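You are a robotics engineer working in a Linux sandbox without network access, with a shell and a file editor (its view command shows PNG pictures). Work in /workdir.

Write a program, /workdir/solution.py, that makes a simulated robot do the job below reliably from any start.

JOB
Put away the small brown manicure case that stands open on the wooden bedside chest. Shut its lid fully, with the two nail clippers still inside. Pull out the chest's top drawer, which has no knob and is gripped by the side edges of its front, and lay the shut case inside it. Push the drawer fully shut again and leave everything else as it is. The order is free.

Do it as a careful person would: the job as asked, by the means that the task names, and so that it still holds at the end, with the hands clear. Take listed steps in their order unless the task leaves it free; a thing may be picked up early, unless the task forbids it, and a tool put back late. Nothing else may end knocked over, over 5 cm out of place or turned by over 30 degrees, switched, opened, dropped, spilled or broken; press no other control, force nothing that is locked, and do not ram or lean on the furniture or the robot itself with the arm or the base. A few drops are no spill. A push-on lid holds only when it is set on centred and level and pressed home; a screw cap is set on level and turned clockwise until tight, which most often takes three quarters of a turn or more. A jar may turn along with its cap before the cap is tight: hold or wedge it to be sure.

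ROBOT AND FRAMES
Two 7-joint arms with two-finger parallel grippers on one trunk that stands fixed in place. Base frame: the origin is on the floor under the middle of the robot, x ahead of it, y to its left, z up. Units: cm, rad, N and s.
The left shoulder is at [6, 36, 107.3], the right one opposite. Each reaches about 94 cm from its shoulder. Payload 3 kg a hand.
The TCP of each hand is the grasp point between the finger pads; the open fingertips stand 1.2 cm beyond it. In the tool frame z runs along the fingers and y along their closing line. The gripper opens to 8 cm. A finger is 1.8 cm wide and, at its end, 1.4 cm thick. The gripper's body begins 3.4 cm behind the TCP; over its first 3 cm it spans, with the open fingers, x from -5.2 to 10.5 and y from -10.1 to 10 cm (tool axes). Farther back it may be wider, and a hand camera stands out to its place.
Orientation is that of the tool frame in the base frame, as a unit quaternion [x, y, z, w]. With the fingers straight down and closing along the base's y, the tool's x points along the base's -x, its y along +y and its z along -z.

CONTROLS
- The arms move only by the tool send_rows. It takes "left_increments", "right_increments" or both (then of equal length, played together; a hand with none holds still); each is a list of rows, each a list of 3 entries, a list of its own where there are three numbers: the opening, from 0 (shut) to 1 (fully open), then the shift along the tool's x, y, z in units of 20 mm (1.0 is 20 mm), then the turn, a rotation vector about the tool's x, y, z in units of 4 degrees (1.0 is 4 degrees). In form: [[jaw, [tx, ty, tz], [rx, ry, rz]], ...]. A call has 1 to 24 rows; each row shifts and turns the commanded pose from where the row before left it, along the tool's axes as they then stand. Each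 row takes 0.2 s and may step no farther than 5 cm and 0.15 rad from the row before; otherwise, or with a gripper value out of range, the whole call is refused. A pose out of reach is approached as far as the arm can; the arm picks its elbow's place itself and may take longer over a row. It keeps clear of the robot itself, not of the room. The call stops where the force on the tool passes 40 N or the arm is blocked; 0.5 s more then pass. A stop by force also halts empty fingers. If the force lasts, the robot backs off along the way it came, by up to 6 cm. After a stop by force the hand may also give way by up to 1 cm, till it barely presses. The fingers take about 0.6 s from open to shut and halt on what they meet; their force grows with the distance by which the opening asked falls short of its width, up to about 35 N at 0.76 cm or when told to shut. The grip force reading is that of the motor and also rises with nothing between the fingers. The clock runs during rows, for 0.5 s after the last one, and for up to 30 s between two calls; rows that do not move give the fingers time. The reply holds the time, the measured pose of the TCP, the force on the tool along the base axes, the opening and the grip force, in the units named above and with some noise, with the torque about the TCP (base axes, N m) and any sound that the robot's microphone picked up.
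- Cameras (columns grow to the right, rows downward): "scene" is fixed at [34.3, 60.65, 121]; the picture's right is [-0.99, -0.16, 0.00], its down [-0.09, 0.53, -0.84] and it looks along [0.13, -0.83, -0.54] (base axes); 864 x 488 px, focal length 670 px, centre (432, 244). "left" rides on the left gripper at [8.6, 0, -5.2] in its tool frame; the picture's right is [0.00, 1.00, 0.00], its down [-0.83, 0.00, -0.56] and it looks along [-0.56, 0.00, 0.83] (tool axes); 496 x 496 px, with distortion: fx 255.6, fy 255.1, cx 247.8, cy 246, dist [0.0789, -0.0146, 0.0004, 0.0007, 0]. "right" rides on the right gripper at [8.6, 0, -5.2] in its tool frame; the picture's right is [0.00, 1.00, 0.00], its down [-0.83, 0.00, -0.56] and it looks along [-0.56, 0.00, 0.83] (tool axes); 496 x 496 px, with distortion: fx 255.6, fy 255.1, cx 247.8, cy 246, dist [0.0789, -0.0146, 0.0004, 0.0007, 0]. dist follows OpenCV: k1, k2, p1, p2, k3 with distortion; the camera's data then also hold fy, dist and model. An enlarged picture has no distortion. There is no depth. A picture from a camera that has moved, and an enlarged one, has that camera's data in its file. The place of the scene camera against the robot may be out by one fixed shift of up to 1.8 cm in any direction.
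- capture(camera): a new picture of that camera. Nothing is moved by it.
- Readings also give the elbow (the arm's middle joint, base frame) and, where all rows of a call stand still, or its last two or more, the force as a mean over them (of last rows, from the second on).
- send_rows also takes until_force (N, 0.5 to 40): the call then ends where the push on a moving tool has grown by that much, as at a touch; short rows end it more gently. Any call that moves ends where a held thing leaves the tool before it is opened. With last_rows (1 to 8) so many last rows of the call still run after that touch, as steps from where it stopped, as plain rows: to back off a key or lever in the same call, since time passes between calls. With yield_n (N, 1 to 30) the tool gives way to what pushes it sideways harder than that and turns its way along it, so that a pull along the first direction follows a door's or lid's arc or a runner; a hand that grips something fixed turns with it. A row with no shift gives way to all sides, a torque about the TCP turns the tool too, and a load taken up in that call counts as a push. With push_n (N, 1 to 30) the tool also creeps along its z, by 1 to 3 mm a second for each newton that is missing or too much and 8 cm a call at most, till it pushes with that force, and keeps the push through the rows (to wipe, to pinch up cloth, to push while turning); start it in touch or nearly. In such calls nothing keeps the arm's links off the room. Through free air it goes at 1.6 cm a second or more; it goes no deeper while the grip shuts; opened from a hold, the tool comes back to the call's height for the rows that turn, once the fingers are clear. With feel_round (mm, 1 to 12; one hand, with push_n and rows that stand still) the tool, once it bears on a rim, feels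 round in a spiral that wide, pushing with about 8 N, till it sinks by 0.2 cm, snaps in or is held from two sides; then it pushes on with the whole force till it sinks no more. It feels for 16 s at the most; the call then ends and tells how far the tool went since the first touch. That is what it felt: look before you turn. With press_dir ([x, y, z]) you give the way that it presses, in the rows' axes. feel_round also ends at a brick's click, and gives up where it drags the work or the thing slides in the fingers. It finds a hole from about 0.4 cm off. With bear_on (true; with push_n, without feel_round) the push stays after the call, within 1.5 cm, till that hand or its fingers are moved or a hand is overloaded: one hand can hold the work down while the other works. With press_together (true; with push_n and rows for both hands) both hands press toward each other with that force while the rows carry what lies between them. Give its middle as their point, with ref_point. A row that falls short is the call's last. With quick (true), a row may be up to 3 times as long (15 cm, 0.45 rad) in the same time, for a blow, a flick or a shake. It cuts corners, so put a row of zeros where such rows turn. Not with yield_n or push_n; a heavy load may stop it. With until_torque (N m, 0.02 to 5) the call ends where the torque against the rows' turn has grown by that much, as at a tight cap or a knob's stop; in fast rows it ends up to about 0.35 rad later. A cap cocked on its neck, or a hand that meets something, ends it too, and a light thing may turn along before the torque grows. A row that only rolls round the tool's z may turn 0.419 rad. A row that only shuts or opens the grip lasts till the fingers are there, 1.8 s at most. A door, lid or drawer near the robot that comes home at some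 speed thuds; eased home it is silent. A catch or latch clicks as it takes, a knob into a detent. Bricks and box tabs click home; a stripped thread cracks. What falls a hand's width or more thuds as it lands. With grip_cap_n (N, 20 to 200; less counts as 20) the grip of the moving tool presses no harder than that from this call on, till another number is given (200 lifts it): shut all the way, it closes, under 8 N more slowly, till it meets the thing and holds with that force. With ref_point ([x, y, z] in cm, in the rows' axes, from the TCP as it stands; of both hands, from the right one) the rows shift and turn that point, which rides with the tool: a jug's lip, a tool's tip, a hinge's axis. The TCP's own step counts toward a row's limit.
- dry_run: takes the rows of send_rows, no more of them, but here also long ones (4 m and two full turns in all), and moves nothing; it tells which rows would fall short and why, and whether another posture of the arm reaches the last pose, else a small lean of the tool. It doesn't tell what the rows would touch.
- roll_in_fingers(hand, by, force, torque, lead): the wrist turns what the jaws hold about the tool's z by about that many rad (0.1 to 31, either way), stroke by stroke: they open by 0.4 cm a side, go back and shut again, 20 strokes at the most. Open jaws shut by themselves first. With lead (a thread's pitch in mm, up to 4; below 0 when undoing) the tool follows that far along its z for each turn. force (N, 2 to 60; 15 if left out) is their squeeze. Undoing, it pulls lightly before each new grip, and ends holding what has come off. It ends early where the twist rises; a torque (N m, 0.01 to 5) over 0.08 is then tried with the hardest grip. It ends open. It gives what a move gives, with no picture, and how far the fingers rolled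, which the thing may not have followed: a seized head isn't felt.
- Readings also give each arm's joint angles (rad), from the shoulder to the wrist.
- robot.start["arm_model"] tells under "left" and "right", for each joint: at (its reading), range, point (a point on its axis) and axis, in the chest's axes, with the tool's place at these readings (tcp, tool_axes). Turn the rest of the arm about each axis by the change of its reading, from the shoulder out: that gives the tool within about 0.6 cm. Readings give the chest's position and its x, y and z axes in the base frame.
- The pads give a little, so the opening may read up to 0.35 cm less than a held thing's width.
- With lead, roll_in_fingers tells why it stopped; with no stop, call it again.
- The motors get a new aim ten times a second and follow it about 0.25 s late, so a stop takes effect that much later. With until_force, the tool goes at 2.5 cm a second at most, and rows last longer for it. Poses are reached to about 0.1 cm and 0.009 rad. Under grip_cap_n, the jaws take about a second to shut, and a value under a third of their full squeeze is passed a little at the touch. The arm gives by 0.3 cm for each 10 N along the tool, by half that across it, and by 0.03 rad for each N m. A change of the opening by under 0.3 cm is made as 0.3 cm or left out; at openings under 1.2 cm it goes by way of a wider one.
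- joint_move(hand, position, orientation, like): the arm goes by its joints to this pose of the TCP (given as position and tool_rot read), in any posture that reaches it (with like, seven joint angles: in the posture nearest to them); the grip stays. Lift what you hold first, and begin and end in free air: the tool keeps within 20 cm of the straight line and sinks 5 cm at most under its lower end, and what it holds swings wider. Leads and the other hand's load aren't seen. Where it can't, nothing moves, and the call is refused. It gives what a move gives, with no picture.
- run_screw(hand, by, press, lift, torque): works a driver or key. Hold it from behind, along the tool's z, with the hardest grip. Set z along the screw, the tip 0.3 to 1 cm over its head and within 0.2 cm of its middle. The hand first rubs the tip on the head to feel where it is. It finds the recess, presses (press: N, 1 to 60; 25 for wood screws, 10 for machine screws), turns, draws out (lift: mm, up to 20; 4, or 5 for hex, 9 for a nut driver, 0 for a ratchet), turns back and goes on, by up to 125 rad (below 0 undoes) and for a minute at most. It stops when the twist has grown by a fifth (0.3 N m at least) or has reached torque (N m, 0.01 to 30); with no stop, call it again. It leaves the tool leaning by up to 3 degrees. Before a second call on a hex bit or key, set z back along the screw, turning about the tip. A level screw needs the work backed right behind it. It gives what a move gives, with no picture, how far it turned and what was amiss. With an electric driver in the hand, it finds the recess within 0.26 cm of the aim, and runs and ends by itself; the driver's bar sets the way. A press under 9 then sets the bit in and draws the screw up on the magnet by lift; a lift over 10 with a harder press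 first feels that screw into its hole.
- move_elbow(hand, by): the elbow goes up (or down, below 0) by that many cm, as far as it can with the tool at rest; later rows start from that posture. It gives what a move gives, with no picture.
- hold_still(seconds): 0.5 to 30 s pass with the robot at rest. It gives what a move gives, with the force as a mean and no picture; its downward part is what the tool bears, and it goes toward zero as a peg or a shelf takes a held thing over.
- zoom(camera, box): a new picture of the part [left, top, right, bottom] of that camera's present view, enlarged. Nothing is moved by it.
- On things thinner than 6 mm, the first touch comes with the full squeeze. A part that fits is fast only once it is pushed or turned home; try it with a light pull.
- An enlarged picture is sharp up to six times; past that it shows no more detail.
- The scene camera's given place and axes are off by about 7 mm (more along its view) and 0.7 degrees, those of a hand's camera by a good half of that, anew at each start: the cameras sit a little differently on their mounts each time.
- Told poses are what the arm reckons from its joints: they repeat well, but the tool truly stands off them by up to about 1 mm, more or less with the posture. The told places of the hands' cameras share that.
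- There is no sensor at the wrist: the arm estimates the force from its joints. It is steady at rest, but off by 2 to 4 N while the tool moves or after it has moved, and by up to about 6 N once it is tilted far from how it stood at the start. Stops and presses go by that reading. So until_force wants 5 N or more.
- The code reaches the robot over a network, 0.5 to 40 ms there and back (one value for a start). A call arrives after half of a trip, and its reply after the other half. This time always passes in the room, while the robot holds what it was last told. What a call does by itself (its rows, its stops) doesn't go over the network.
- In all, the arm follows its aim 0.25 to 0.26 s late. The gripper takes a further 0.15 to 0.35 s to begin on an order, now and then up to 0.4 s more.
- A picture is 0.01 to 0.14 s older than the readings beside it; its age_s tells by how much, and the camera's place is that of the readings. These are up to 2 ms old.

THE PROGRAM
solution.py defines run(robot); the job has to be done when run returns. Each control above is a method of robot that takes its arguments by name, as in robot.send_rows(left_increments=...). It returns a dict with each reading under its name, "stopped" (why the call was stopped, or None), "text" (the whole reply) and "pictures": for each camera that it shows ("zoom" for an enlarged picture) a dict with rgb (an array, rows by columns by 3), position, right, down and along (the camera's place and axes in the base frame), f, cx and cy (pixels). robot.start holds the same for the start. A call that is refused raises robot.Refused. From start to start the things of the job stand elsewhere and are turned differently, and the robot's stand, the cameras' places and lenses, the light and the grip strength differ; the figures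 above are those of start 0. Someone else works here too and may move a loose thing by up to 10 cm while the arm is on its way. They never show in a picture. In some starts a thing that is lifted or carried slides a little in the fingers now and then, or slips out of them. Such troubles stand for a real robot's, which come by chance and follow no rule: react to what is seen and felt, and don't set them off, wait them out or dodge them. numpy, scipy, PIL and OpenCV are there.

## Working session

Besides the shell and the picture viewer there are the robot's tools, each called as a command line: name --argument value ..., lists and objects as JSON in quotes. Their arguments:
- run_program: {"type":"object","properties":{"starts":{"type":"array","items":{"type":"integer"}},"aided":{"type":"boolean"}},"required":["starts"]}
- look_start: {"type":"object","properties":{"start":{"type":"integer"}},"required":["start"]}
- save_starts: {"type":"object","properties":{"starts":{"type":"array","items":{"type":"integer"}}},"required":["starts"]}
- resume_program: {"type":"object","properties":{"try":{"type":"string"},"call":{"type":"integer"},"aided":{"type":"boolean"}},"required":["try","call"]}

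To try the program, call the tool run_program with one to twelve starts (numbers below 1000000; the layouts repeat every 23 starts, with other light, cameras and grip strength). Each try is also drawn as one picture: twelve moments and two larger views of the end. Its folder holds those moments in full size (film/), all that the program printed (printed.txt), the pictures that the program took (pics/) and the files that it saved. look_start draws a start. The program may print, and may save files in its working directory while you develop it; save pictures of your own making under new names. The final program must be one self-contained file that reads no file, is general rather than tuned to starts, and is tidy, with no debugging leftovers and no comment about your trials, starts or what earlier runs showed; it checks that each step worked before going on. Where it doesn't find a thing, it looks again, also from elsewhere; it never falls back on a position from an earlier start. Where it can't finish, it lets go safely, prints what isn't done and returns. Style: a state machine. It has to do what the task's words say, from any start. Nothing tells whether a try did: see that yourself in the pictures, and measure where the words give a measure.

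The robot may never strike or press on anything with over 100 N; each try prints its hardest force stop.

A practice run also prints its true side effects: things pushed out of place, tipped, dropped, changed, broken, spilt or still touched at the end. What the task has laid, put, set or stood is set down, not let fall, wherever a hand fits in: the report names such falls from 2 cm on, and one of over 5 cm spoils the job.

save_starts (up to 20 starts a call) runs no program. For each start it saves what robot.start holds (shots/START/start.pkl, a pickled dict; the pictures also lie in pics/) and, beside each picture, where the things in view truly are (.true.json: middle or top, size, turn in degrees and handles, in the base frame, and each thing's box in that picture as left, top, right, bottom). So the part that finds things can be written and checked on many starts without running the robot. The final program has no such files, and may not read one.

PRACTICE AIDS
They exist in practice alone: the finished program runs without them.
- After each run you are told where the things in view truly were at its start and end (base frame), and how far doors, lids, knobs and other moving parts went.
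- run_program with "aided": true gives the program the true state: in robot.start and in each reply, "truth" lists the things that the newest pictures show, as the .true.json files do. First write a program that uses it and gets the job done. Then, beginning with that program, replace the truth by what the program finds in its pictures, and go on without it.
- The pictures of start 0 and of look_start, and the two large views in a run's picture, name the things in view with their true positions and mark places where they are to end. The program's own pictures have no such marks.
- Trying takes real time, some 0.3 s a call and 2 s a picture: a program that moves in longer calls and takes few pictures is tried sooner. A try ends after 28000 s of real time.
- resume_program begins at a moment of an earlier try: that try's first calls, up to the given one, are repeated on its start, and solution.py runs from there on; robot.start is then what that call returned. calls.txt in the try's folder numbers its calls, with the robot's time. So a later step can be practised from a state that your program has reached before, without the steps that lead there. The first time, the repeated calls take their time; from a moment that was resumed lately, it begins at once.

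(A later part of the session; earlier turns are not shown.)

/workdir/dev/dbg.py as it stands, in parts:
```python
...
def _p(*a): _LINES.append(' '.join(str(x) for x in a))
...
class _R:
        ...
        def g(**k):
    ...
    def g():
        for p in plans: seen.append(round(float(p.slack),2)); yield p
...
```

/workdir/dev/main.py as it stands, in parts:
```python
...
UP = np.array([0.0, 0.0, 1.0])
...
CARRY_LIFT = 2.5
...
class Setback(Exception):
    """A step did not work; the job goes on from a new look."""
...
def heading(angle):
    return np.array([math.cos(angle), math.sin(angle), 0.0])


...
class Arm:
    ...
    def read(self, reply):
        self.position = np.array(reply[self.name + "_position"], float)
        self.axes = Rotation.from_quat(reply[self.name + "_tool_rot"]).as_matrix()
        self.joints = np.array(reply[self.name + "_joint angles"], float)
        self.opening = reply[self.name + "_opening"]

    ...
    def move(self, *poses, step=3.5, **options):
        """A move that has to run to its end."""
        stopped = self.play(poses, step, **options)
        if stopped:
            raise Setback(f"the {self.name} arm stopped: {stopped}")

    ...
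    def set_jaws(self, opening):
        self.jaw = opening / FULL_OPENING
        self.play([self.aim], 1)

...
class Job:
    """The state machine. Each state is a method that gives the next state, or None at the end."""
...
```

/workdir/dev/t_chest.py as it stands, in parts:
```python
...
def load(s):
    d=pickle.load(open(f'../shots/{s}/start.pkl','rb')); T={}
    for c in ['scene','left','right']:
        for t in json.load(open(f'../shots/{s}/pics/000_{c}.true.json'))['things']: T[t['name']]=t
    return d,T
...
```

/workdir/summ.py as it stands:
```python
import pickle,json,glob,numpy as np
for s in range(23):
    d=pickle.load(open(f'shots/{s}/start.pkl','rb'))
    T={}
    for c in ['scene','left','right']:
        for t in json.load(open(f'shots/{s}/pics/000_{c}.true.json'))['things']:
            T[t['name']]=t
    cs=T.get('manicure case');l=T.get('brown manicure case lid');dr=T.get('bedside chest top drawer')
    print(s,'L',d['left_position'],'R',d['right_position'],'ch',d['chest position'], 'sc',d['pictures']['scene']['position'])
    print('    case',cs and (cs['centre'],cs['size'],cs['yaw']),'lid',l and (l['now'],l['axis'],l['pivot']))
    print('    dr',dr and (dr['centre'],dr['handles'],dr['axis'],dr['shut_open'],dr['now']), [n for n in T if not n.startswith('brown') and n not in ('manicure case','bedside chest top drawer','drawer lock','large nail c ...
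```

```bash
cd /workdir/dev; cat > mv.py <<'E'
import sys,glob,pickle,numpy as np
for d in sorted(sum([glob.glob('/workdir/runs/%s_start*'%a) for a in sys.argv[1:]],[])):
    D=pickle.load(open(d+'/log.pkl','rb')); T0={t['name']:t for t in D['start'].get('truth',[])}
    out=[]
    for name in ('manicure case','ear pick'):
        seq=([T0[name]['centre']] if name in T0 else [])+[e['truth'][name]['centre'] for e in D['log'] if name in e['truth']]
        seq=np.array([p for p in seq if p[2]>55]); out.append('%s %.1f'%(name,np.abs(seq-seq[0]).max()) if len(seq) else '-')
    print(d.split('/')[-1],*out,end=' | ')
E
python mv.py 009 010 011 013; ls ../runs/013_start53; cat ../runs/011_start29/calls.txt | sed -n '45,53p' | cut -c1-200
```

```text
009_start0 manicure case 0.1 ear pick 0.0 | 009_start1 manicure case 0.1 ear pick 0.0 | 009_start21 manicure case 0.0 ear pick 0.0 | 009_start5 manicure case 0.0 - | 009_start7 manicure case 0.1 ear pick 0.0 | 009_start8 manicure case 0.0 ear pick 0.0 | 010_start15 manicure case 0.1 ear pick 0.0 | 010_start2 manicure case 0.1 ear pick 0.0 | 010_start7 manicure case 0.1 ear pick 0.0 | 010_start8 manicure case 0.1 ear pick 0.0 | 011_start23 manicure case 0.1 ear pick 0.0 | 011_start24 manicure case 0.0 ear pick 0.0 | 011_start26 manicure case 0.1 ear pick 0.0 | 011_start29 manicure case 0.2 ear pick 0.0 | 011_start33 manicure case 0.0 ear pick 0.0 | 011_start35 manicure case 0.1 ear pick 0.0 | 011_start36 manicure case 0.0 - | 011_start39 manicure case 0.0 ear pick 0.0 | 011_start41 manicure case 0.1 ear pick 0.0 | 011_start42 manicure case 0.1 - | 011_start44 manicure case 0.0 ear pick 0.0 | 011_start45 manicure case 0.0 - | 013_start46 manicure case 0.1 ear pick 0.0 | 013_start47 manicure case 0.0 ear pick 0.0 | 013_start51 manicure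 case 0.0 - | 013_start52 manicure case 0.1 ear pick 0.0 | 013_start53 manicure case 0.0 ear pick 0.0 | 013_start54 manicure case 0.0 ear pick 0.0 | 013_start55 manicure case 0.1 ear pick 0.0 | 013_start56 manicure case 0.1 ear pick 0.0 | 013_start60 manicure case 0.0 - | 013_start63 manicure case 0.0 ear pick 0.0 | calls.txt
film
film.png
log.pkl
log.txt
pics
printed.txt
solution.py
45 91.5 s send_rows
46 91.6 s capture
47 93.0 s send_rows
48 95.3 s send_rows
49 97.1 s send_rows
50 98.7 s send_rows
51 100.4 s send_rows
52 102.8 s send_rows
53 102.8 s capture
```

```bash
cd /workdir/dev; cat > inj.py <<'E'

# ======================= INJECT =======================
_MODES=__MODES__
_M={}
_run1=run
def run(robot):
    _M.clear(); _M['mode']=_MODES.get(round(robot.start['left_position'][0],1),''); print('MODE',_M['mode']); _run1(robot)
def _once(k):
    if _M['mode'].split(':')[0]==k and not _M.get('done'): _M['done']=True; _p('  INJECT',_M['mode']); return True
def _arg(): return [float(x) for x in _M['mode'].split(':')[1:]]
_lay0=Job.lay_case
def lay_case(self):
    if _once('drop'):
        arm=self.arm; p,a=arm.aim; arm.move((p+CARRY_LIFT*UP,a),step=.8); g=self.carry[0]; f=_arg()[0]
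        arm.move((arm.aim[0]*(1-f)+g[0]*f,a if f<1 else g[1]),step=2); arm.set_jaws(8); self.case=None; raise Setback('injected drop')
    r=_lay0(self)
    if _once('repress'): self.shut=False
    return r
Job.lay_case=lay_case
_pick0=Job.pick_case
def pick_case(self):
    if _once('drag'): return self.drag_case
    return _pick0(self)
Job.pick_case=pick_case
_conf0=Job.confirm_case
def confirm_case(self):
    c=_conf0(self)
    if (c.lid>1 and _once('shovelid')) or (c.lid<1 and _once('shovepick')):
        a,b=_arg(); d=a*heading(c.yaw)+b*heading(c.yaw+math.pi/2); c=c._replace(x=c.x+d[0],y=c.y+d[1])
    return c
Job.confirm_case=confirm_case
E
cat > mkinj.py <<'E'
import sys,pickle
M={}
for a in sys.argv[1:]:
    s,m=a.split('='); M[round(pickle.load(open('/workdir/shots/%d/start.pkl'%(int(s)%23),'rb'))['left_position'][0],1)]=m
open('/workdir/solution.py','w').write(open('main.py').read()+open('dbg.py').read()+open('inj.py').read().replace('__MODES__',repr(M)))
print(M)
E
python - <<'E'
import pickle
for s in (100,101,102): print(s,pickle.load(open('/workdir/shots/%d/start.pkl'%s,'rb'))['left_position'],pickle.load(open('/workdir/shots/%d/start.pkl'%(s%23),'rb'))['left_position'])
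E
python mkinj.py 0=repress 5=drop:1 7=drag 4=drop:0.55 8=shovelid:4:2 10=shovepick:2.5:0 14=shovepick:0:2.1 17=drop:1
```

```text
100 [61.04, 33.81, 82.2] [59.61, 30.97, 82.4]
101 [64.21, 10.39, 81.73] [60.09, 0.62, 90.26]
102 [61.7, 12.97, 80.13] [68.06, 13.78, 81.31]
{59.5: 'repress', 54.8: 'drop:1', 54.7: 'drag', 51.7: 'drop:0.55', 59.6: 'shovelid:4:2', 68.1: 'shovepick:2.5:0', 58.5: 'shovepick:0:2.1', 55.6: 'drop:1'}
```

run_program --starts '[0,5,7,4,8,10,14,17]' --aided true

```text
start 0: the program ran to its end; ended at 174 s after 82 calls; force stops 0; side effects: none; picture: runs/014_start0/film.png
truly, at the start (base frame, cm): brown manicure case lid middle [70.2, -23.9, 63.4], turned to 85.1 degrees (shut 0.0, open 180.0); bedside chest top drawer middle [78.9, -25.1, 47.0], slid to 0.0 (shut 0.0, open 33.0); manicure case middle [72.1, -26.9, 59.6], turned 32.0 degrees; drawer lock middle [61.4, -45.9, 52.9], turned to -0.0 degrees (shut 0.0, open 90.0); brown set large clipper elastic middle [71.6, -28.8, 59.7], slid to 0.24 (shut 0.0, open 0.6); large nail clipper middle [71.4, -28.9, 59.5], turned 32.0 degrees; brown set large nail clipper lever middle [71.9, -28.6, 59.8], turned to -0.0 degrees (shut 0.0, open 174.0); brown set large nail clipper jaw middle [71.8, -28.7, 59.7], turned to -0.0 degrees (shut 0.0, open 2.0); brown set small clipper elastic middle [70.1, -26.5, 59.7], slid to 0.24 (shut 0.0, open 0.6); brown set spare elastic middle [70.8, -27.6, 59.4], slid to -0.0 (shut 0.0, open 0.6); brown set small nail clipper lever middle [70.5, -26.3, 59.8], turned to -0.0 degrees (shut 0.0, open 174.0); brown set small nail clipper jaw middle [70.4, -26.4, 59.7], turned to -0.0 degrees (shut 0.0, open 2.0); brown case clasp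 button middle [73.7, -29.6, 59.9], slid to -0.0 (shut 0.0, open 0.2)
truly, at the end (base frame, cm): bedside chest top drawer middle [78.9, -25.1, 47.0], slid to -0.0 (shut 0.0, open 33.0); drawer lock middle [61.4, -45.9, 52.9], turned to -0.0 degrees (shut 0.0, open 90.0); ear pick middle [85.6, -28.5, 59.2], turned -105.0 degrees
truly, parts that move: brown manicure case lid turns from 0 (shut) to 180 (open) degrees: 85.1 at the start, -0 to 85.1 on the way, 1 at the end; bedside chest top drawer slides from 0 (shut) to 330 (open) mm: 0 at the start, 0 to 247.3 on the way, -0 at the end; drawer lock turns from 0 (shut) to 90 (open) degrees: -0 at the start, -0 to -0 on the way, -0 at the end; brown set large clipper elastic slides from 0 (shut) to 6 (open) mm: 2.4 at the start, 2.4 to 2.4 on the way, 2.4 at the end; brown set large nail clipper lever turns from 0 (shut) to 174 (open) degrees: -0 at the start, -0 to -0 on the way, -0 at the end; brown set large nail clipper jaw turns from 0 (shut) to 2 (open) degrees: -0 at the start, -0 to -0 on the way, -0 at the end; brown set small clipper elastic slides from 0 (shut) to 6 (open) mm: 2.4 at the start, 2.4 to 2.4 on the way, 2.4 at the end; brown set spare elastic slides from 0 (shut) to 6 (open) mm: -0 at the start, -0 to -0 on the way, -0 at the end
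MODE repress
The shut case lies in the shut drawer.

start 5: the program ran to its end; ended at 194 s after 94 calls; force stops 0; side effects: case was dropped, not set down; manicure case was let fall 17 cm into its place; picture: runs/014_start5/film.png
truly, at the start (base frame, cm): brown manicure case lid middle [76.0, 19.0, 63.4], turned to 85.1 degrees (shut 0.0, open 180.0); bedside chest top drawer middle [84.2, 27.5, 47.0], slid to 0.0 (shut 0.0, open 33.0); manicure case middle [77.2, 15.6, 59.6], turned 19.0 degrees; brown set ear pick elastic middle [75.9, 18.7, 64.2], slid to -0.0 (shut 0.0, open 0.6); brown set tweezers elastic middle [75.9, 18.8, 63.0], slid to -0.0 (shut 0.0, open 0.6); brown set file elastic middle [75.9, 18.8, 61.7], slid to -0.0 (shut 0.0, open 0.6); brown set large clipper elastic middle [76.3, 13.9, 59.7], slid to 0.24 (shut 0.0, open 0.6); large nail clipper middle [76.1, 13.8, 59.5], turned 19.0 degrees; brown set large nail clipper lever middle [76.7, 14.0, 59.8], turned to -0.0 degrees (shut 0.0, open 174.0); brown set large nail clipper jaw middle [76.6, 14.0, 59.7], turned to -0.0 degrees (shut 0.0, open 2.0); brown case clasp button middle [78.2, 12.6, 59.9], slid to -0.0 (shut 0.0, open 0.2); brown set small clipper elastic middle [75.4, 16.4, 59.7], slid to 0.24 (shut 0.0, open 0.6); brown set small nail clipper lever middle [75.8, 16.6, 59.8], turned to -0.0 degrees (shut 0.0, open 174.0); brown set small nail clipper jaw middle [75.7, 16.5, 59.7], turned to -0.0 degrees (shut 0.0, open 2.0); small nail clipper middle [75.2, 16.4, 59.5], turned 19.0 degrees; brown set spare elastic middle [75.8, 15.2, 59.4], slid to -0.0 (shut 0.0, open 0.6)
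truly, at the end (base frame, cm): brown manicure case lid middle [77.1, 30.1, 46.1], turned to 1.0 degrees (shut 0.0, open 180.0); bedside chest top drawer middle [84.2, 27.5, 47.0], slid to -0.0 (shut 0.0, open 33.0); manicure case middle [77.1, 30.0, 44.8], turned 46.0 degrees; drawer lock middle [86.4, 0.4, 52.9], turned to -0.0 degrees (shut 0.0, open 90.0); desk lamp middle [58.1, -74.9, 97.8], turned -37.0 degrees; desk lamp cord middle [70.9, -64.9, 78.4]
truly, parts that move: brown manicure case lid turns from 0 (shut) to 180 (open) degrees: 85.1 at the start, 0 to 85.1 on the way, 1 at the end; bedside chest top drawer slides from 0 (shut) to 330 (open) mm: 0 at the start, 0 to 247.7 on the way, -0 at the end; brown set ear pick elastic slides from 0 (shut) to 6 (open) mm: -0 at the start, -0 to -0 on the way, -0 at the end; brown set tweezers elastic slides from 0 (shut) to 6 (open) mm: -0 at the start, -0 to -0 on the way, -0 at the end; brown set file elastic slides from 0 (shut) to 6 (open) mm: -0 at the start, -0 to -0 on the way, -0 at the end; brown set large clipper elastic slides from 0 (shut) to 6 (open) mm: 2.4 at the start, 2.4 to 2.4 on the way, 2.4 at the end; brown set large nail clipper lever turns from 0 (shut) to 174 (open) degrees: -0 at the start, -0 to -0 on the way, -0 at the end; brown set large nail clipper jaw turns from 0 (shut) to 2 (open) degrees: -0 at the start, -0 to -0 on the way, -0 at the end
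MODE drop:1
lay_case: injected drop
The shut case lies in the shut drawer.

start 7: the program ran to its end; ended at 170 s after 83 calls; force stops 0; side effects: none; picture: runs/014_start7/film.png
truly, at the start (base frame, cm): brown manicure case lid middle [82.1, -38.1, 63.4], turned to 85.1 degrees (shut 0.0, open 180.0); bedside chest top drawer middle [88.9, -40.1, 47.0], slid to 0.0 (shut 0.0, open 33.0); manicure case middle [80.8, -41.4, 59.6], turned -22.0 degrees; drawer lock middle [71.4, -60.9, 52.9], turned to -0.0 degrees (shut 0.0, open 90.0)
truly, at the end (base frame, cm): brown manicure case lid middle [85.7, -40.5, 46.1], turned to 1.0 degrees (shut 0.0, open 180.0); bedside chest top drawer middle [88.9, -40.1, 47.0], slid to -0.0 (shut 0.0, open 33.0); manicure case middle [85.7, -40.5, 44.8], turned 0.0 degrees; drawer lock middle [71.4, -60.9, 52.9], turned to -0.0 degrees (shut 0.0, open 90.0); ear pick middle [95.7, -43.5, 59.2], turned -105.0 degrees
truly, parts that move: brown manicure case lid turns from 0 (shut) to 180 (open) degrees: 85.1 at the start, 0 to 85.1 on the way, 1 at the end; bedside chest top drawer slides from 0 (shut) to 330 (open) mm: 0 at the start, 0 to 247.5 on the way, -0 at the end; drawer lock turns from 0 (shut) to 90 (open) degrees: -0 at the start, -0 to -0 on the way, -0 at the end; brown set pusher elastic slides from 0 (shut) to 6 (open) mm: -0 at the start, -0 to -0 on the way, -0 at the end; brown set ear pick elastic slides from 0 (shut) to 6 (open) mm: -0 at the start, -0 to -0 on the way, -0 at the end; brown set tweezers elastic slides from 0 (shut) to 6 (open) mm: -0 at the start, -0 to -0 on the way, -0 at the end; brown set file elastic slides from 0 (shut) to 6 (open) mm: -0 at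 the start, -0 to -0 on the way, -0 at the end; brown set small nail clipper lever turns from 0 (shut) to 174 (open) degrees: -0 at the start, -0 to -0 on the way, -0 at the end
MODE drag
The shut case lies in the shut drawer.

start 4: the program ran to its end; ended at 179 s after 90 calls; force stops 0; side effects: none; picture: runs/014_start4/film.png
truly, at the start (base frame, cm): brown manicure case lid middle [80.2, -26.0, 63.4], turned to 85.1 degrees (shut 0.0, open 180.0); bedside chest top drawer middle [83.9, -25.1, 47.0], slid to 0.0 (shut 0.0, open 33.0); manicure case middle [78.6, -29.3, 59.6], turned -25.0 degrees; drawer lock middle [66.4, -45.9, 52.9], turned to -0.0 degrees (shut 0.0, open 90.0); brown case clasp button middle [77.3, -32.2, 59.9], slid to -0.0 (shut 0.0, open 0.2); brown set large clipper elastic middle [76.7, -29.9, 59.7], slid to 0.24 (shut 0.0, open 0.6); large nail clipper middle [76.6, -29.8, 59.5], turned -25.0 degrees; brown set large nail clipper lever middle [77.1, -30.1, 59.8], turned to -0.0 degrees (shut 0.0, open 174.0); brown set large nail clipper jaw middle [77.0, -30.0, 59.7], turned to -0.0 degrees (shut 0.0, open 2.0); brown set spare elastic middle [77.3, -28.6, 59.4], slid to -0.0 (shut 0.0, open 0.6); brown set small clipper elastic middle [77.9, -27.5, 59.7], slid to 0.24 (shut 0.0, open 0.6); small nail clipper middle [77.8, -27.4, 59.5], turned -25.0 degrees; brown set small nail clipper lever middle [78.3, -27.6, 59.8], turned to -0.0 degrees (shut 0.0, open 174.0); brown set small nail clipper jaw middle [78.2, -27.6, 59.7], turned to -0.0 degrees (shut 0.0, open 2.0)
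truly, at the end (base frame, cm): bedside chest top drawer middle [83.9, -25.1, 47.0], slid to -0.0 (shut 0.0, open 33.0); drawer lock middle [66.4, -45.9, 52.9], turned to -0.0 degrees (shut 0.0, open 90.0); ear pick middle [90.9, -28.5, 59.2], turned -105.0 degrees
truly, parts that move: brown manicure case lid turns from 0 (shut) to 180 (open) degrees: 85.1 at the start, -0 to 85.1 on the way, 1 at the end; bedside chest top drawer slides from 0 (shut) to 330 (open) mm: 0 at the start, 0 to 246.9 on the way, -0 at the end; drawer lock turns from 0 (shut) to 90 (open) degrees: -0 at the start, -0 to -0 on the way, -0 at the end; brown case clasp button slides from 0 (shut) to 2 (open) mm: -0 at the start, -0 to -0 on the way, -0 at the end; brown set large clipper elastic slides from 0 (shut) to 6 (open) mm: 2.4 at the start, 2.4 to 2.4 on the way, 2.4 at the end; brown set large nail clipper lever turns from 0 (shut) to 174 (open) degrees: -0 at the start, -0 to -0 on the way, -0 at the end; brown set large nail clipper jaw turns from 0 (shut) to 2 (open) degrees: -0 at the start, -0 to -0 on the way, -0 at the end; brown set spare elastic slides from 0 (shut) to 6 (open) mm: -0 at the start, -0 to -0 on the way, -0 at the end
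MODE drop:0.55
lay_case: injected drop
The shut case lies in the shut drawer.

start 8: the program ran to its end; ended at 167 s after 81 calls; force stops 0; side effects: none; picture: runs/014_start8/film.png
truly, at the start (base frame, cm): brown manicure case lid middle [71.1, 5.8, 63.4], turned to 85.1 degrees (shut 0.0, open 180.0); bedside chest top drawer middle [77.1, 20.4, 47.0], slid to 0.0 (shut 0.0, open 33.0); manicure case middle [68.4, 8.1, 59.6], turned -131.0 degrees; brown case clasp button middle [66.0, 10.2, 59.9], slid to -0.0 (shut 0.0, open 0.2); brown set pusher elastic middle [70.9, 6.2, 65.2], slid to -0.0 (shut 0.0, open 0.6); brown set large clipper elastic middle [68.3, 10.1, 59.7], slid to 0.24 (shut 0.0, open 0.6); brown set large nail clipper lever middle [68.0, 9.8, 59.8], turned to -0.0 degrees (shut 0.0, open 174.0); brown set large nail clipper jaw middle [68.1, 9.9, 59.7], turned to -0.0 degrees (shut 0.0, open 2.0); large nail clipper middle [68.5, 10.3, 59.5], turned -131.0 degrees; brown set ear pick elastic middle [71.0, 6.1, 64.2], slid to -0.0 (shut 0.0, open 0.6); brown set tweezers elastic middle [71.1, 6.0, 63.0], slid to -0.0 (shut 0.0, open 0.6); brown set spare elastic middle [69.4, 9.2, 59.4], slid to -0.0 (shut 0.0, open 0.6); brown set file elastic middle [71.1, 6.0, 61.7], slid to -0.0 (shut 0.0, open 0.6); brown set small clipper elastic middle [70.3, 8.3, 59.7], slid to 0.24 (shut 0.0, open 0.6); brown set small nail clipper lever middle [70.1, 8.0, 59.8], turned to -0.0 degrees (shut 0.0, open 174.0); brown set small nail clipper jaw middle [70.1, 8.1, 59.7], turned to -0.0 degrees (shut 0.0, open 2.0)
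truly, at the end (base frame, cm): brown manicure case lid middle [72.4, 20.4, 46.1], turned to 1.0 degrees (shut 0.0, open 180.0); bedside chest top drawer middle [77.1, 20.4, 47.0], slid to -0.0 (shut 0.0, open 33.0); manicure case middle [72.4, 20.4, 44.8], turned -135.0 degrees; drawer lock middle [79.4, -6.7, 52.9], turned to -0.0 degrees (shut 0.0, open 90.0); ear pick middle [84.1, 22.7, 59.2], turned -60.0 degrees; brown case clasp button middle [70.1, 22.7, 45.1], slid to -0.0 (shut 0.0, open 0.2); desk lamp middle [51.0, -82.0, 97.8], turned -37.0 degrees
truly, parts that move: brown manicure case lid turns from 0 (shut) to 180 (open) degrees: 85.1 at the start, 0 to 85.1 on the way, 1 at the end; bedside chest top drawer slides from 0 (shut) to 330 (open) mm: 0 at the start, 0 to 251.2 on the way, -0 at the end; brown case clasp button slides from 0 (shut) to 2 (open) mm: -0 at the start, -0 to -0 on the way, -0 at the end; brown set pusher elastic slides from 0 (shut) to 6 (open) mm: -0 at the start, -0 to -0 on the way, -0 at the end; brown set large clipper elastic slides from 0 (shut) to 6 (open) mm: 2.4 at the start, 2.4 to 2.4 on the way, 2.4 at the end; brown set large nail clipper lever turns from 0 (shut) to 174 (open) degrees: -0 at the start, -0 to -0 on the way, -0 at the end; brown set large nail clipper jaw turns from 0 (shut) to 2 (open) degrees: -0 at the start, -0 to -0 on the way, -0 at the end; brown set ear pick elastic slides from 0 (shut) to 6 (open) mm: -0 at the start, -0 to -0 on the way, -0 at the end
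MODE shovelid:4:2
shut_lid: the left arm stopped: stopped in row 10 (left hand): the force on the tool changed by as much as was asked; the commanded pose now lies on the row's line, as far along as the tool got
The shut case lies in the shut drawer.

start 10: the program ran to its end; ended at 167 s after 82 calls; force stops 0; side effects: none; picture: runs/014_start10/film.png
truly, at the start (base frame, cm): brown manicure case lid middle [68.0, -24.5, 63.4], turned to 85.1 degrees (shut 0.0, open 180.0); bedside chest top drawer middle [78.9, -20.1, 47.0], slid to 0.0 (shut 0.0, open 33.0); manicure case middle [67.4, -21.0, 59.6], turned -171.0 degrees; drawer lock middle [61.4, -40.9, 52.9], turned to -0.0 degrees (shut 0.0, open 90.0); brown set small nail clipper lever middle [68.6, -22.1, 59.8], turned to -0.0 degrees (shut 0.0, open 174.0); brown set small nail clipper jaw middle [68.7, -22.1, 59.7], turned to -0.0 degrees (shut 0.0, open 2.0); brown set small clipper elastic middle [69.0, -22.0, 59.7], slid to 0.24 (shut 0.0, open 0.6); brown set spare elastic middle [68.8, -20.8, 59.4], slid to -0.0 (shut 0.0, open 0.6); brown case clasp button middle [66.8, -17.8, 59.9], slid to -0.0 (shut 0.0, open 0.2); brown set large nail clipper lever middle [68.2, -19.4, 59.8], turned to -0.0 degrees (shut 0.0, open 174.0); brown set large nail clipper jaw middle [68.3, -19.4, 59.7], turned to -0.0 degrees (shut 0.0, open 2.0); brown set large clipper elastic middle [68.6, -19.4, 59.7], slid to 0.24 (shut 0.0, open 0.6); large nail clipper middle [68.8, -19.3, 59.5], turned -171.0 degrees
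truly, at the end (base frame, cm): bedside chest top drawer middle [78.9, -20.1, 47.0], slid to 0.0 (shut 0.0, open 33.0); ear pick middle [87.8, -23.5, 59.2], turned -105.0 degrees; drawer lock middle [61.4, -40.9, 52.9], turned to -0.0 degrees (shut 0.0, open 90.0)
truly, parts that move: brown manicure case lid turns from 0 (shut) to 180 (open) degrees: 85.1 at the start, 0 to 85.1 on the way, 1 at the end; bedside chest top drawer slides from 0 (shut) to 330 (open) mm: 0 at the start, 0 to 251.5 on the way, 0 at the end; drawer lock turns from 0 (shut) to 90 (open) degrees: -0 at the start, -0 to -0 on the way, -0 at the end; brown set small nail clipper lever turns from 0 (shut) to 174 (open) degrees: -0 at the start, -0 to -0 on the way, -0 at the end; brown set small nail clipper jaw turns from 0 (shut) to 2 (open) degrees: -0 at the start, -0 to -0 on the way, -0 at the end; brown set small clipper elastic slides from 0 (shut) to 6 (open) mm: 2.4 at the start, 2.4 to 2.4 on the way, 2.4 at the end; brown set spare elastic slides from 0 (shut) to 6 (open) mm: -0 at the start, -0 to -0 on the way, -0 at the end; brown case clasp button slides from 0 (shut) to 2 (open) mm: -0 at the start, -0 to -0 on the way, -0 at the end
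MODE shovepick:2.5:0
pick_case: the right arm stopped: stopped in row 7 (right hand): the force on the tool changed by as much as was asked; the commanded pose now lies on the row's line, as far along as the tool got
The shut case lies in the shut drawer.

start 14: the program ran to its end; ended at 170 s after 83 calls; force stops 0; side effects: none; picture: runs/014_start14/film.png
truly, at the start (base frame, cm): brown manicure case lid middle [73.4, -24.6, 63.4], turned to 85.1 degrees (shut 0.0, open 180.0); bedside chest top drawer middle [78.9, -20.1, 47.0], slid to 0.0 (shut 0.0, open 33.0); manicure case middle [71.7, -21.5, 59.6], turned -152.0 degrees; drawer lock middle [61.4, -40.9, 52.9], turned to -0.0 degrees (shut 0.0, open 90.0); brown set small nail clipper lever middle [73.2, -22.2, 59.8], turned to -0.0 degrees (shut 0.0, open 174.0); brown set small nail clipper jaw middle [73.3, -22.2, 59.7], turned to -0.0 degrees (shut 0.0, open 2.0); brown set small clipper elastic middle [73.6, -22.0, 59.7], slid to 0.24 (shut 0.0, open 0.6); brown case clasp button middle [70.2, -18.7, 59.9], slid to -0.0 (shut 0.0, open 0.2); small nail clipper middle [73.8, -21.9, 59.5], turned -152.0 degrees; brown set large nail clipper lever middle [72.0, -19.8, 59.8], turned to -0.0 degrees (shut 0.0, open 174.0); brown set large nail clipper jaw middle [72.1, -19.7, 59.7], turned to -0.0 degrees (shut 0.0, open 2.0); brown set spare elastic middle [73.0, -20.8, 59.4], slid to -0.0 (shut 0.0, open 0.6); brown set large clipper elastic middle [72.4, -19.6, 59.7], slid to 0.24 (shut 0.0, open 0.6); large nail clipper middle [72.5, -19.5, 59.5], turned -152.0 degrees; ear pick middle [85.1, -23.5, 59.2], turned -105.0 degrees
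truly, at the end (base frame, cm): bedside chest top drawer middle [78.9, -20.1, 47.0], slid to 0.0 (shut 0.0, open 33.0); ear pick middle [85.1, -23.5, 59.2], turned -105.0 degrees; drawer lock middle [61.4, -40.9, 52.9], turned to -0.0 degrees (shut 0.0, open 90.0)
truly, parts that move: brown manicure case lid turns from 0 (shut) to 180 (open) degrees: 85.1 at the start, 0 to 85.1 on the way, 1 at the end; bedside chest top drawer slides from 0 (shut) to 330 (open) mm: 0 at the start, 0 to 248.4 on the way, 0 at the end; drawer lock turns from 0 (shut) to 90 (open) degrees: -0 at the start, -0 to -0 on the way, -0 at the end; brown set small nail clipper lever turns from 0 (shut) to 174 (open) degrees: -0 at the start, -0 to -0 on the way, -0 at the end; brown set small nail clipper jaw turns from 0 (shut) to 2 (open) degrees: -0 at the start, -0 to -0 on the way, -0 at the end; brown set small clipper elastic slides from 0 (shut) to 6 (open) mm: 2.4 at the start, 2.4 to 2.4 on the way, 2.4 at the end; brown case clasp button slides from 0 (shut) to 2 (open) mm: -0 at the start, -0 to -0 on the way, -0 at the end; brown set large nail clipper lever turns from 0 (shut) to 174 (open) degrees: -0 at the start, -0 to -0 on the way, -0 at the end
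MODE shovepick:0:2.1
The shut case lies in the shut drawer.

start 17: the program ran to its end; ended at 191 s after 92 calls; force stops 0; side effects: case was dropped, not set down; manicure case was let fall 16 cm into its place; picture: runs/014_start17/film.png
truly, at the start (base frame, cm): brown manicure case lid middle [71.6, -19.6, 63.4], turned to 85.1 degrees (shut 0.0, open 180.0); bedside chest top drawer middle [78.9, -20.1, 47.0], slid to 0.0 (shut 0.0, open 33.0); manicure case middle [74.9, -20.9, 59.6], turned 68.0 degrees; drawer lock middle [61.4, -40.9, 52.9], turned to -0.0 degrees (shut 0.0, open 90.0); small nail clipper middle [73.1, -21.9, 59.5], turned 68.0 degrees; brown set spare elastic middle [74.4, -22.2, 59.4], slid to -0.0 (shut 0.0, open 0.6); brown set large clipper elastic middle [75.7, -22.8, 59.7], slid to 0.24 (shut 0.0, open 0.6); large nail clipper middle [75.6, -22.9, 59.5], turned 68.0 degrees; brown set large nail clipper lever middle [75.8, -22.4, 59.8], turned to -0.0 degrees (shut 0.0, open 174.0); brown set large nail clipper jaw middle [75.8, -22.5, 59.7], turned to -0.0 degrees (shut 0.0, open 2.0)
truly, at the end (base frame, cm): bedside chest top drawer middle [78.9, -20.1, 47.0], slid to -0.0 (shut 0.0, open 33.0)
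truly, parts that move: brown manicure case lid turns from 0 (shut) to 180 (open) degrees: 85.1 at the start, 0 to 85.1 on the way, 1 at the end; bedside chest top drawer slides from 0 (shut) to 330 (open) mm: 0 at the start, 0 to 247.8 on the way, -0 at the end; drawer lock turns from 0 (shut) to 90 (open) degrees: -0 at the start, -0 to -0 on the way, -0 at the end; brown set spare elastic slides from 0 (shut) to 6 (open) mm: -0 at the start, -0 to -0 on the way, -0 at the end; brown set large clipper elastic slides from 0 (shut) to 6 (open) mm: 2.4 at the start, 2.4 to 2.4 on the way, 2.4 at the end; brown set large nail clipper lever turns from 0 (shut) to 174 (open) degrees: -0 at the start, -0 to -0 on the way, -0 at the end; brown set large nail clipper jaw turns from 0 (shut) to 2 (open) degrees: -0 at the start, -0 to -0 on the way, -0 at the end; brown case clasp button slides from 0 (shut) to 2 (open) mm: -0 at the start, -0 to -0 on the way, -0 at the end
MODE drop:1
lay_case: injected drop
The shut case lies in the shut drawer.
```

```bash
cd /workdir/dev; python summ.py 014
```

```text
014_start0 L0 SiLiOOiPYiLiDF t 173.9 iou 0.92 lid 85.9,85.4,1.1,2.9,2.9,0.6 err [0.2, 0.22, 1.4, 1.9]  back 0.18 right -0.59 yaw -0.69 ['click', 'thud'] z 45.97 cal 0.73 2
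014_start4 L4 SiLiOOiPisiPYiDF t 178.8 iou 0.94 lid 83.7,83.7,1.1,0.0,1.7,0.0,1.7 err [0.18, 0.23, 1.2, 1.4]  back 0.22 right -1.11 yaw 0.22 ['click'] z 45.85 cal 0.63 3
014_start5 L5 SiLiOOiPisiPYiDF t 193.6 iou 0.00 lid 83.7,83.7,0.6,0.0,0.0,2.3,1.1 err [0.33, 0.12, 0.7, 1.4]  back -0.11 right -0.88 yaw 0.30 ['click', 'thud'] z 45.95 cal 0.71 2
014_start7 L7 SiLiOOiGiPYiDF t 170.5 iou 0.94 lid 84.2,83.7,0.6,2.3,4.0,0.0 err [0.14, 0.11, 0.5, 3.0]  back 0.12 right -0.83 yaw -0.30 ['click'] z 45.87 cal 0.73 2
014_start8 L8 SiLiLiOOiPYiDF t 167.3 iou 0.96 lid 83.7,83.7,1.1,0.6,1.7,0.0 err [0.26, 0.17, 0.4, 1.4]  back -0.14 right -0.66 yaw 0.02 ['click'] z 45.95 cal 0.71 2
        EXC Setback("the left arm stopped: stopped in row 10 (left hand): the force on the tool changed by as much as was asked; the commanded pose now lies on the row's line, as far along as the tool got")
014_start10 L10 SiLiOOiPiPYiDF t 166.8 iou 0.92 lid 84.2,83.7,0.0,0.0,0.0,0.0 err [0.32, 0.32, 1.3, 1.4]  back -0.08 right -1.37 yaw 0.26 ['click'] z 45.83 cal 0.72 2
        EXC Setback("the right arm stopped: stopped in row 7 (right hand): the force on the tool changed by as much as was asked; the commanded pose now lies on the row's line, as far along as the tool got"
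014_start14 L14 SiLiOOiPYiLiDF t 169.8 iou 0.89 lid 85.9,83.7,4.6,3.4,6.3,1.1 err [0.11, 0.15, 1.4, 5.3]  back 0.28 right -0.53 yaw -0.17 ['click'] z 45.92 cal 0.77 2
014_start17 L17 SiLiOOiPisiPYiDF t 190.6 iou 0.00 lid 4.6,90.5,2.9,2.9,0.0,2.3,3.4 err [0.54, 0.33, 1.2, 80.5]  back 0.09 right -0.40 yaw 0.36 ['click', 'thud, thud'] z 45.77 cal 0.72 2
```

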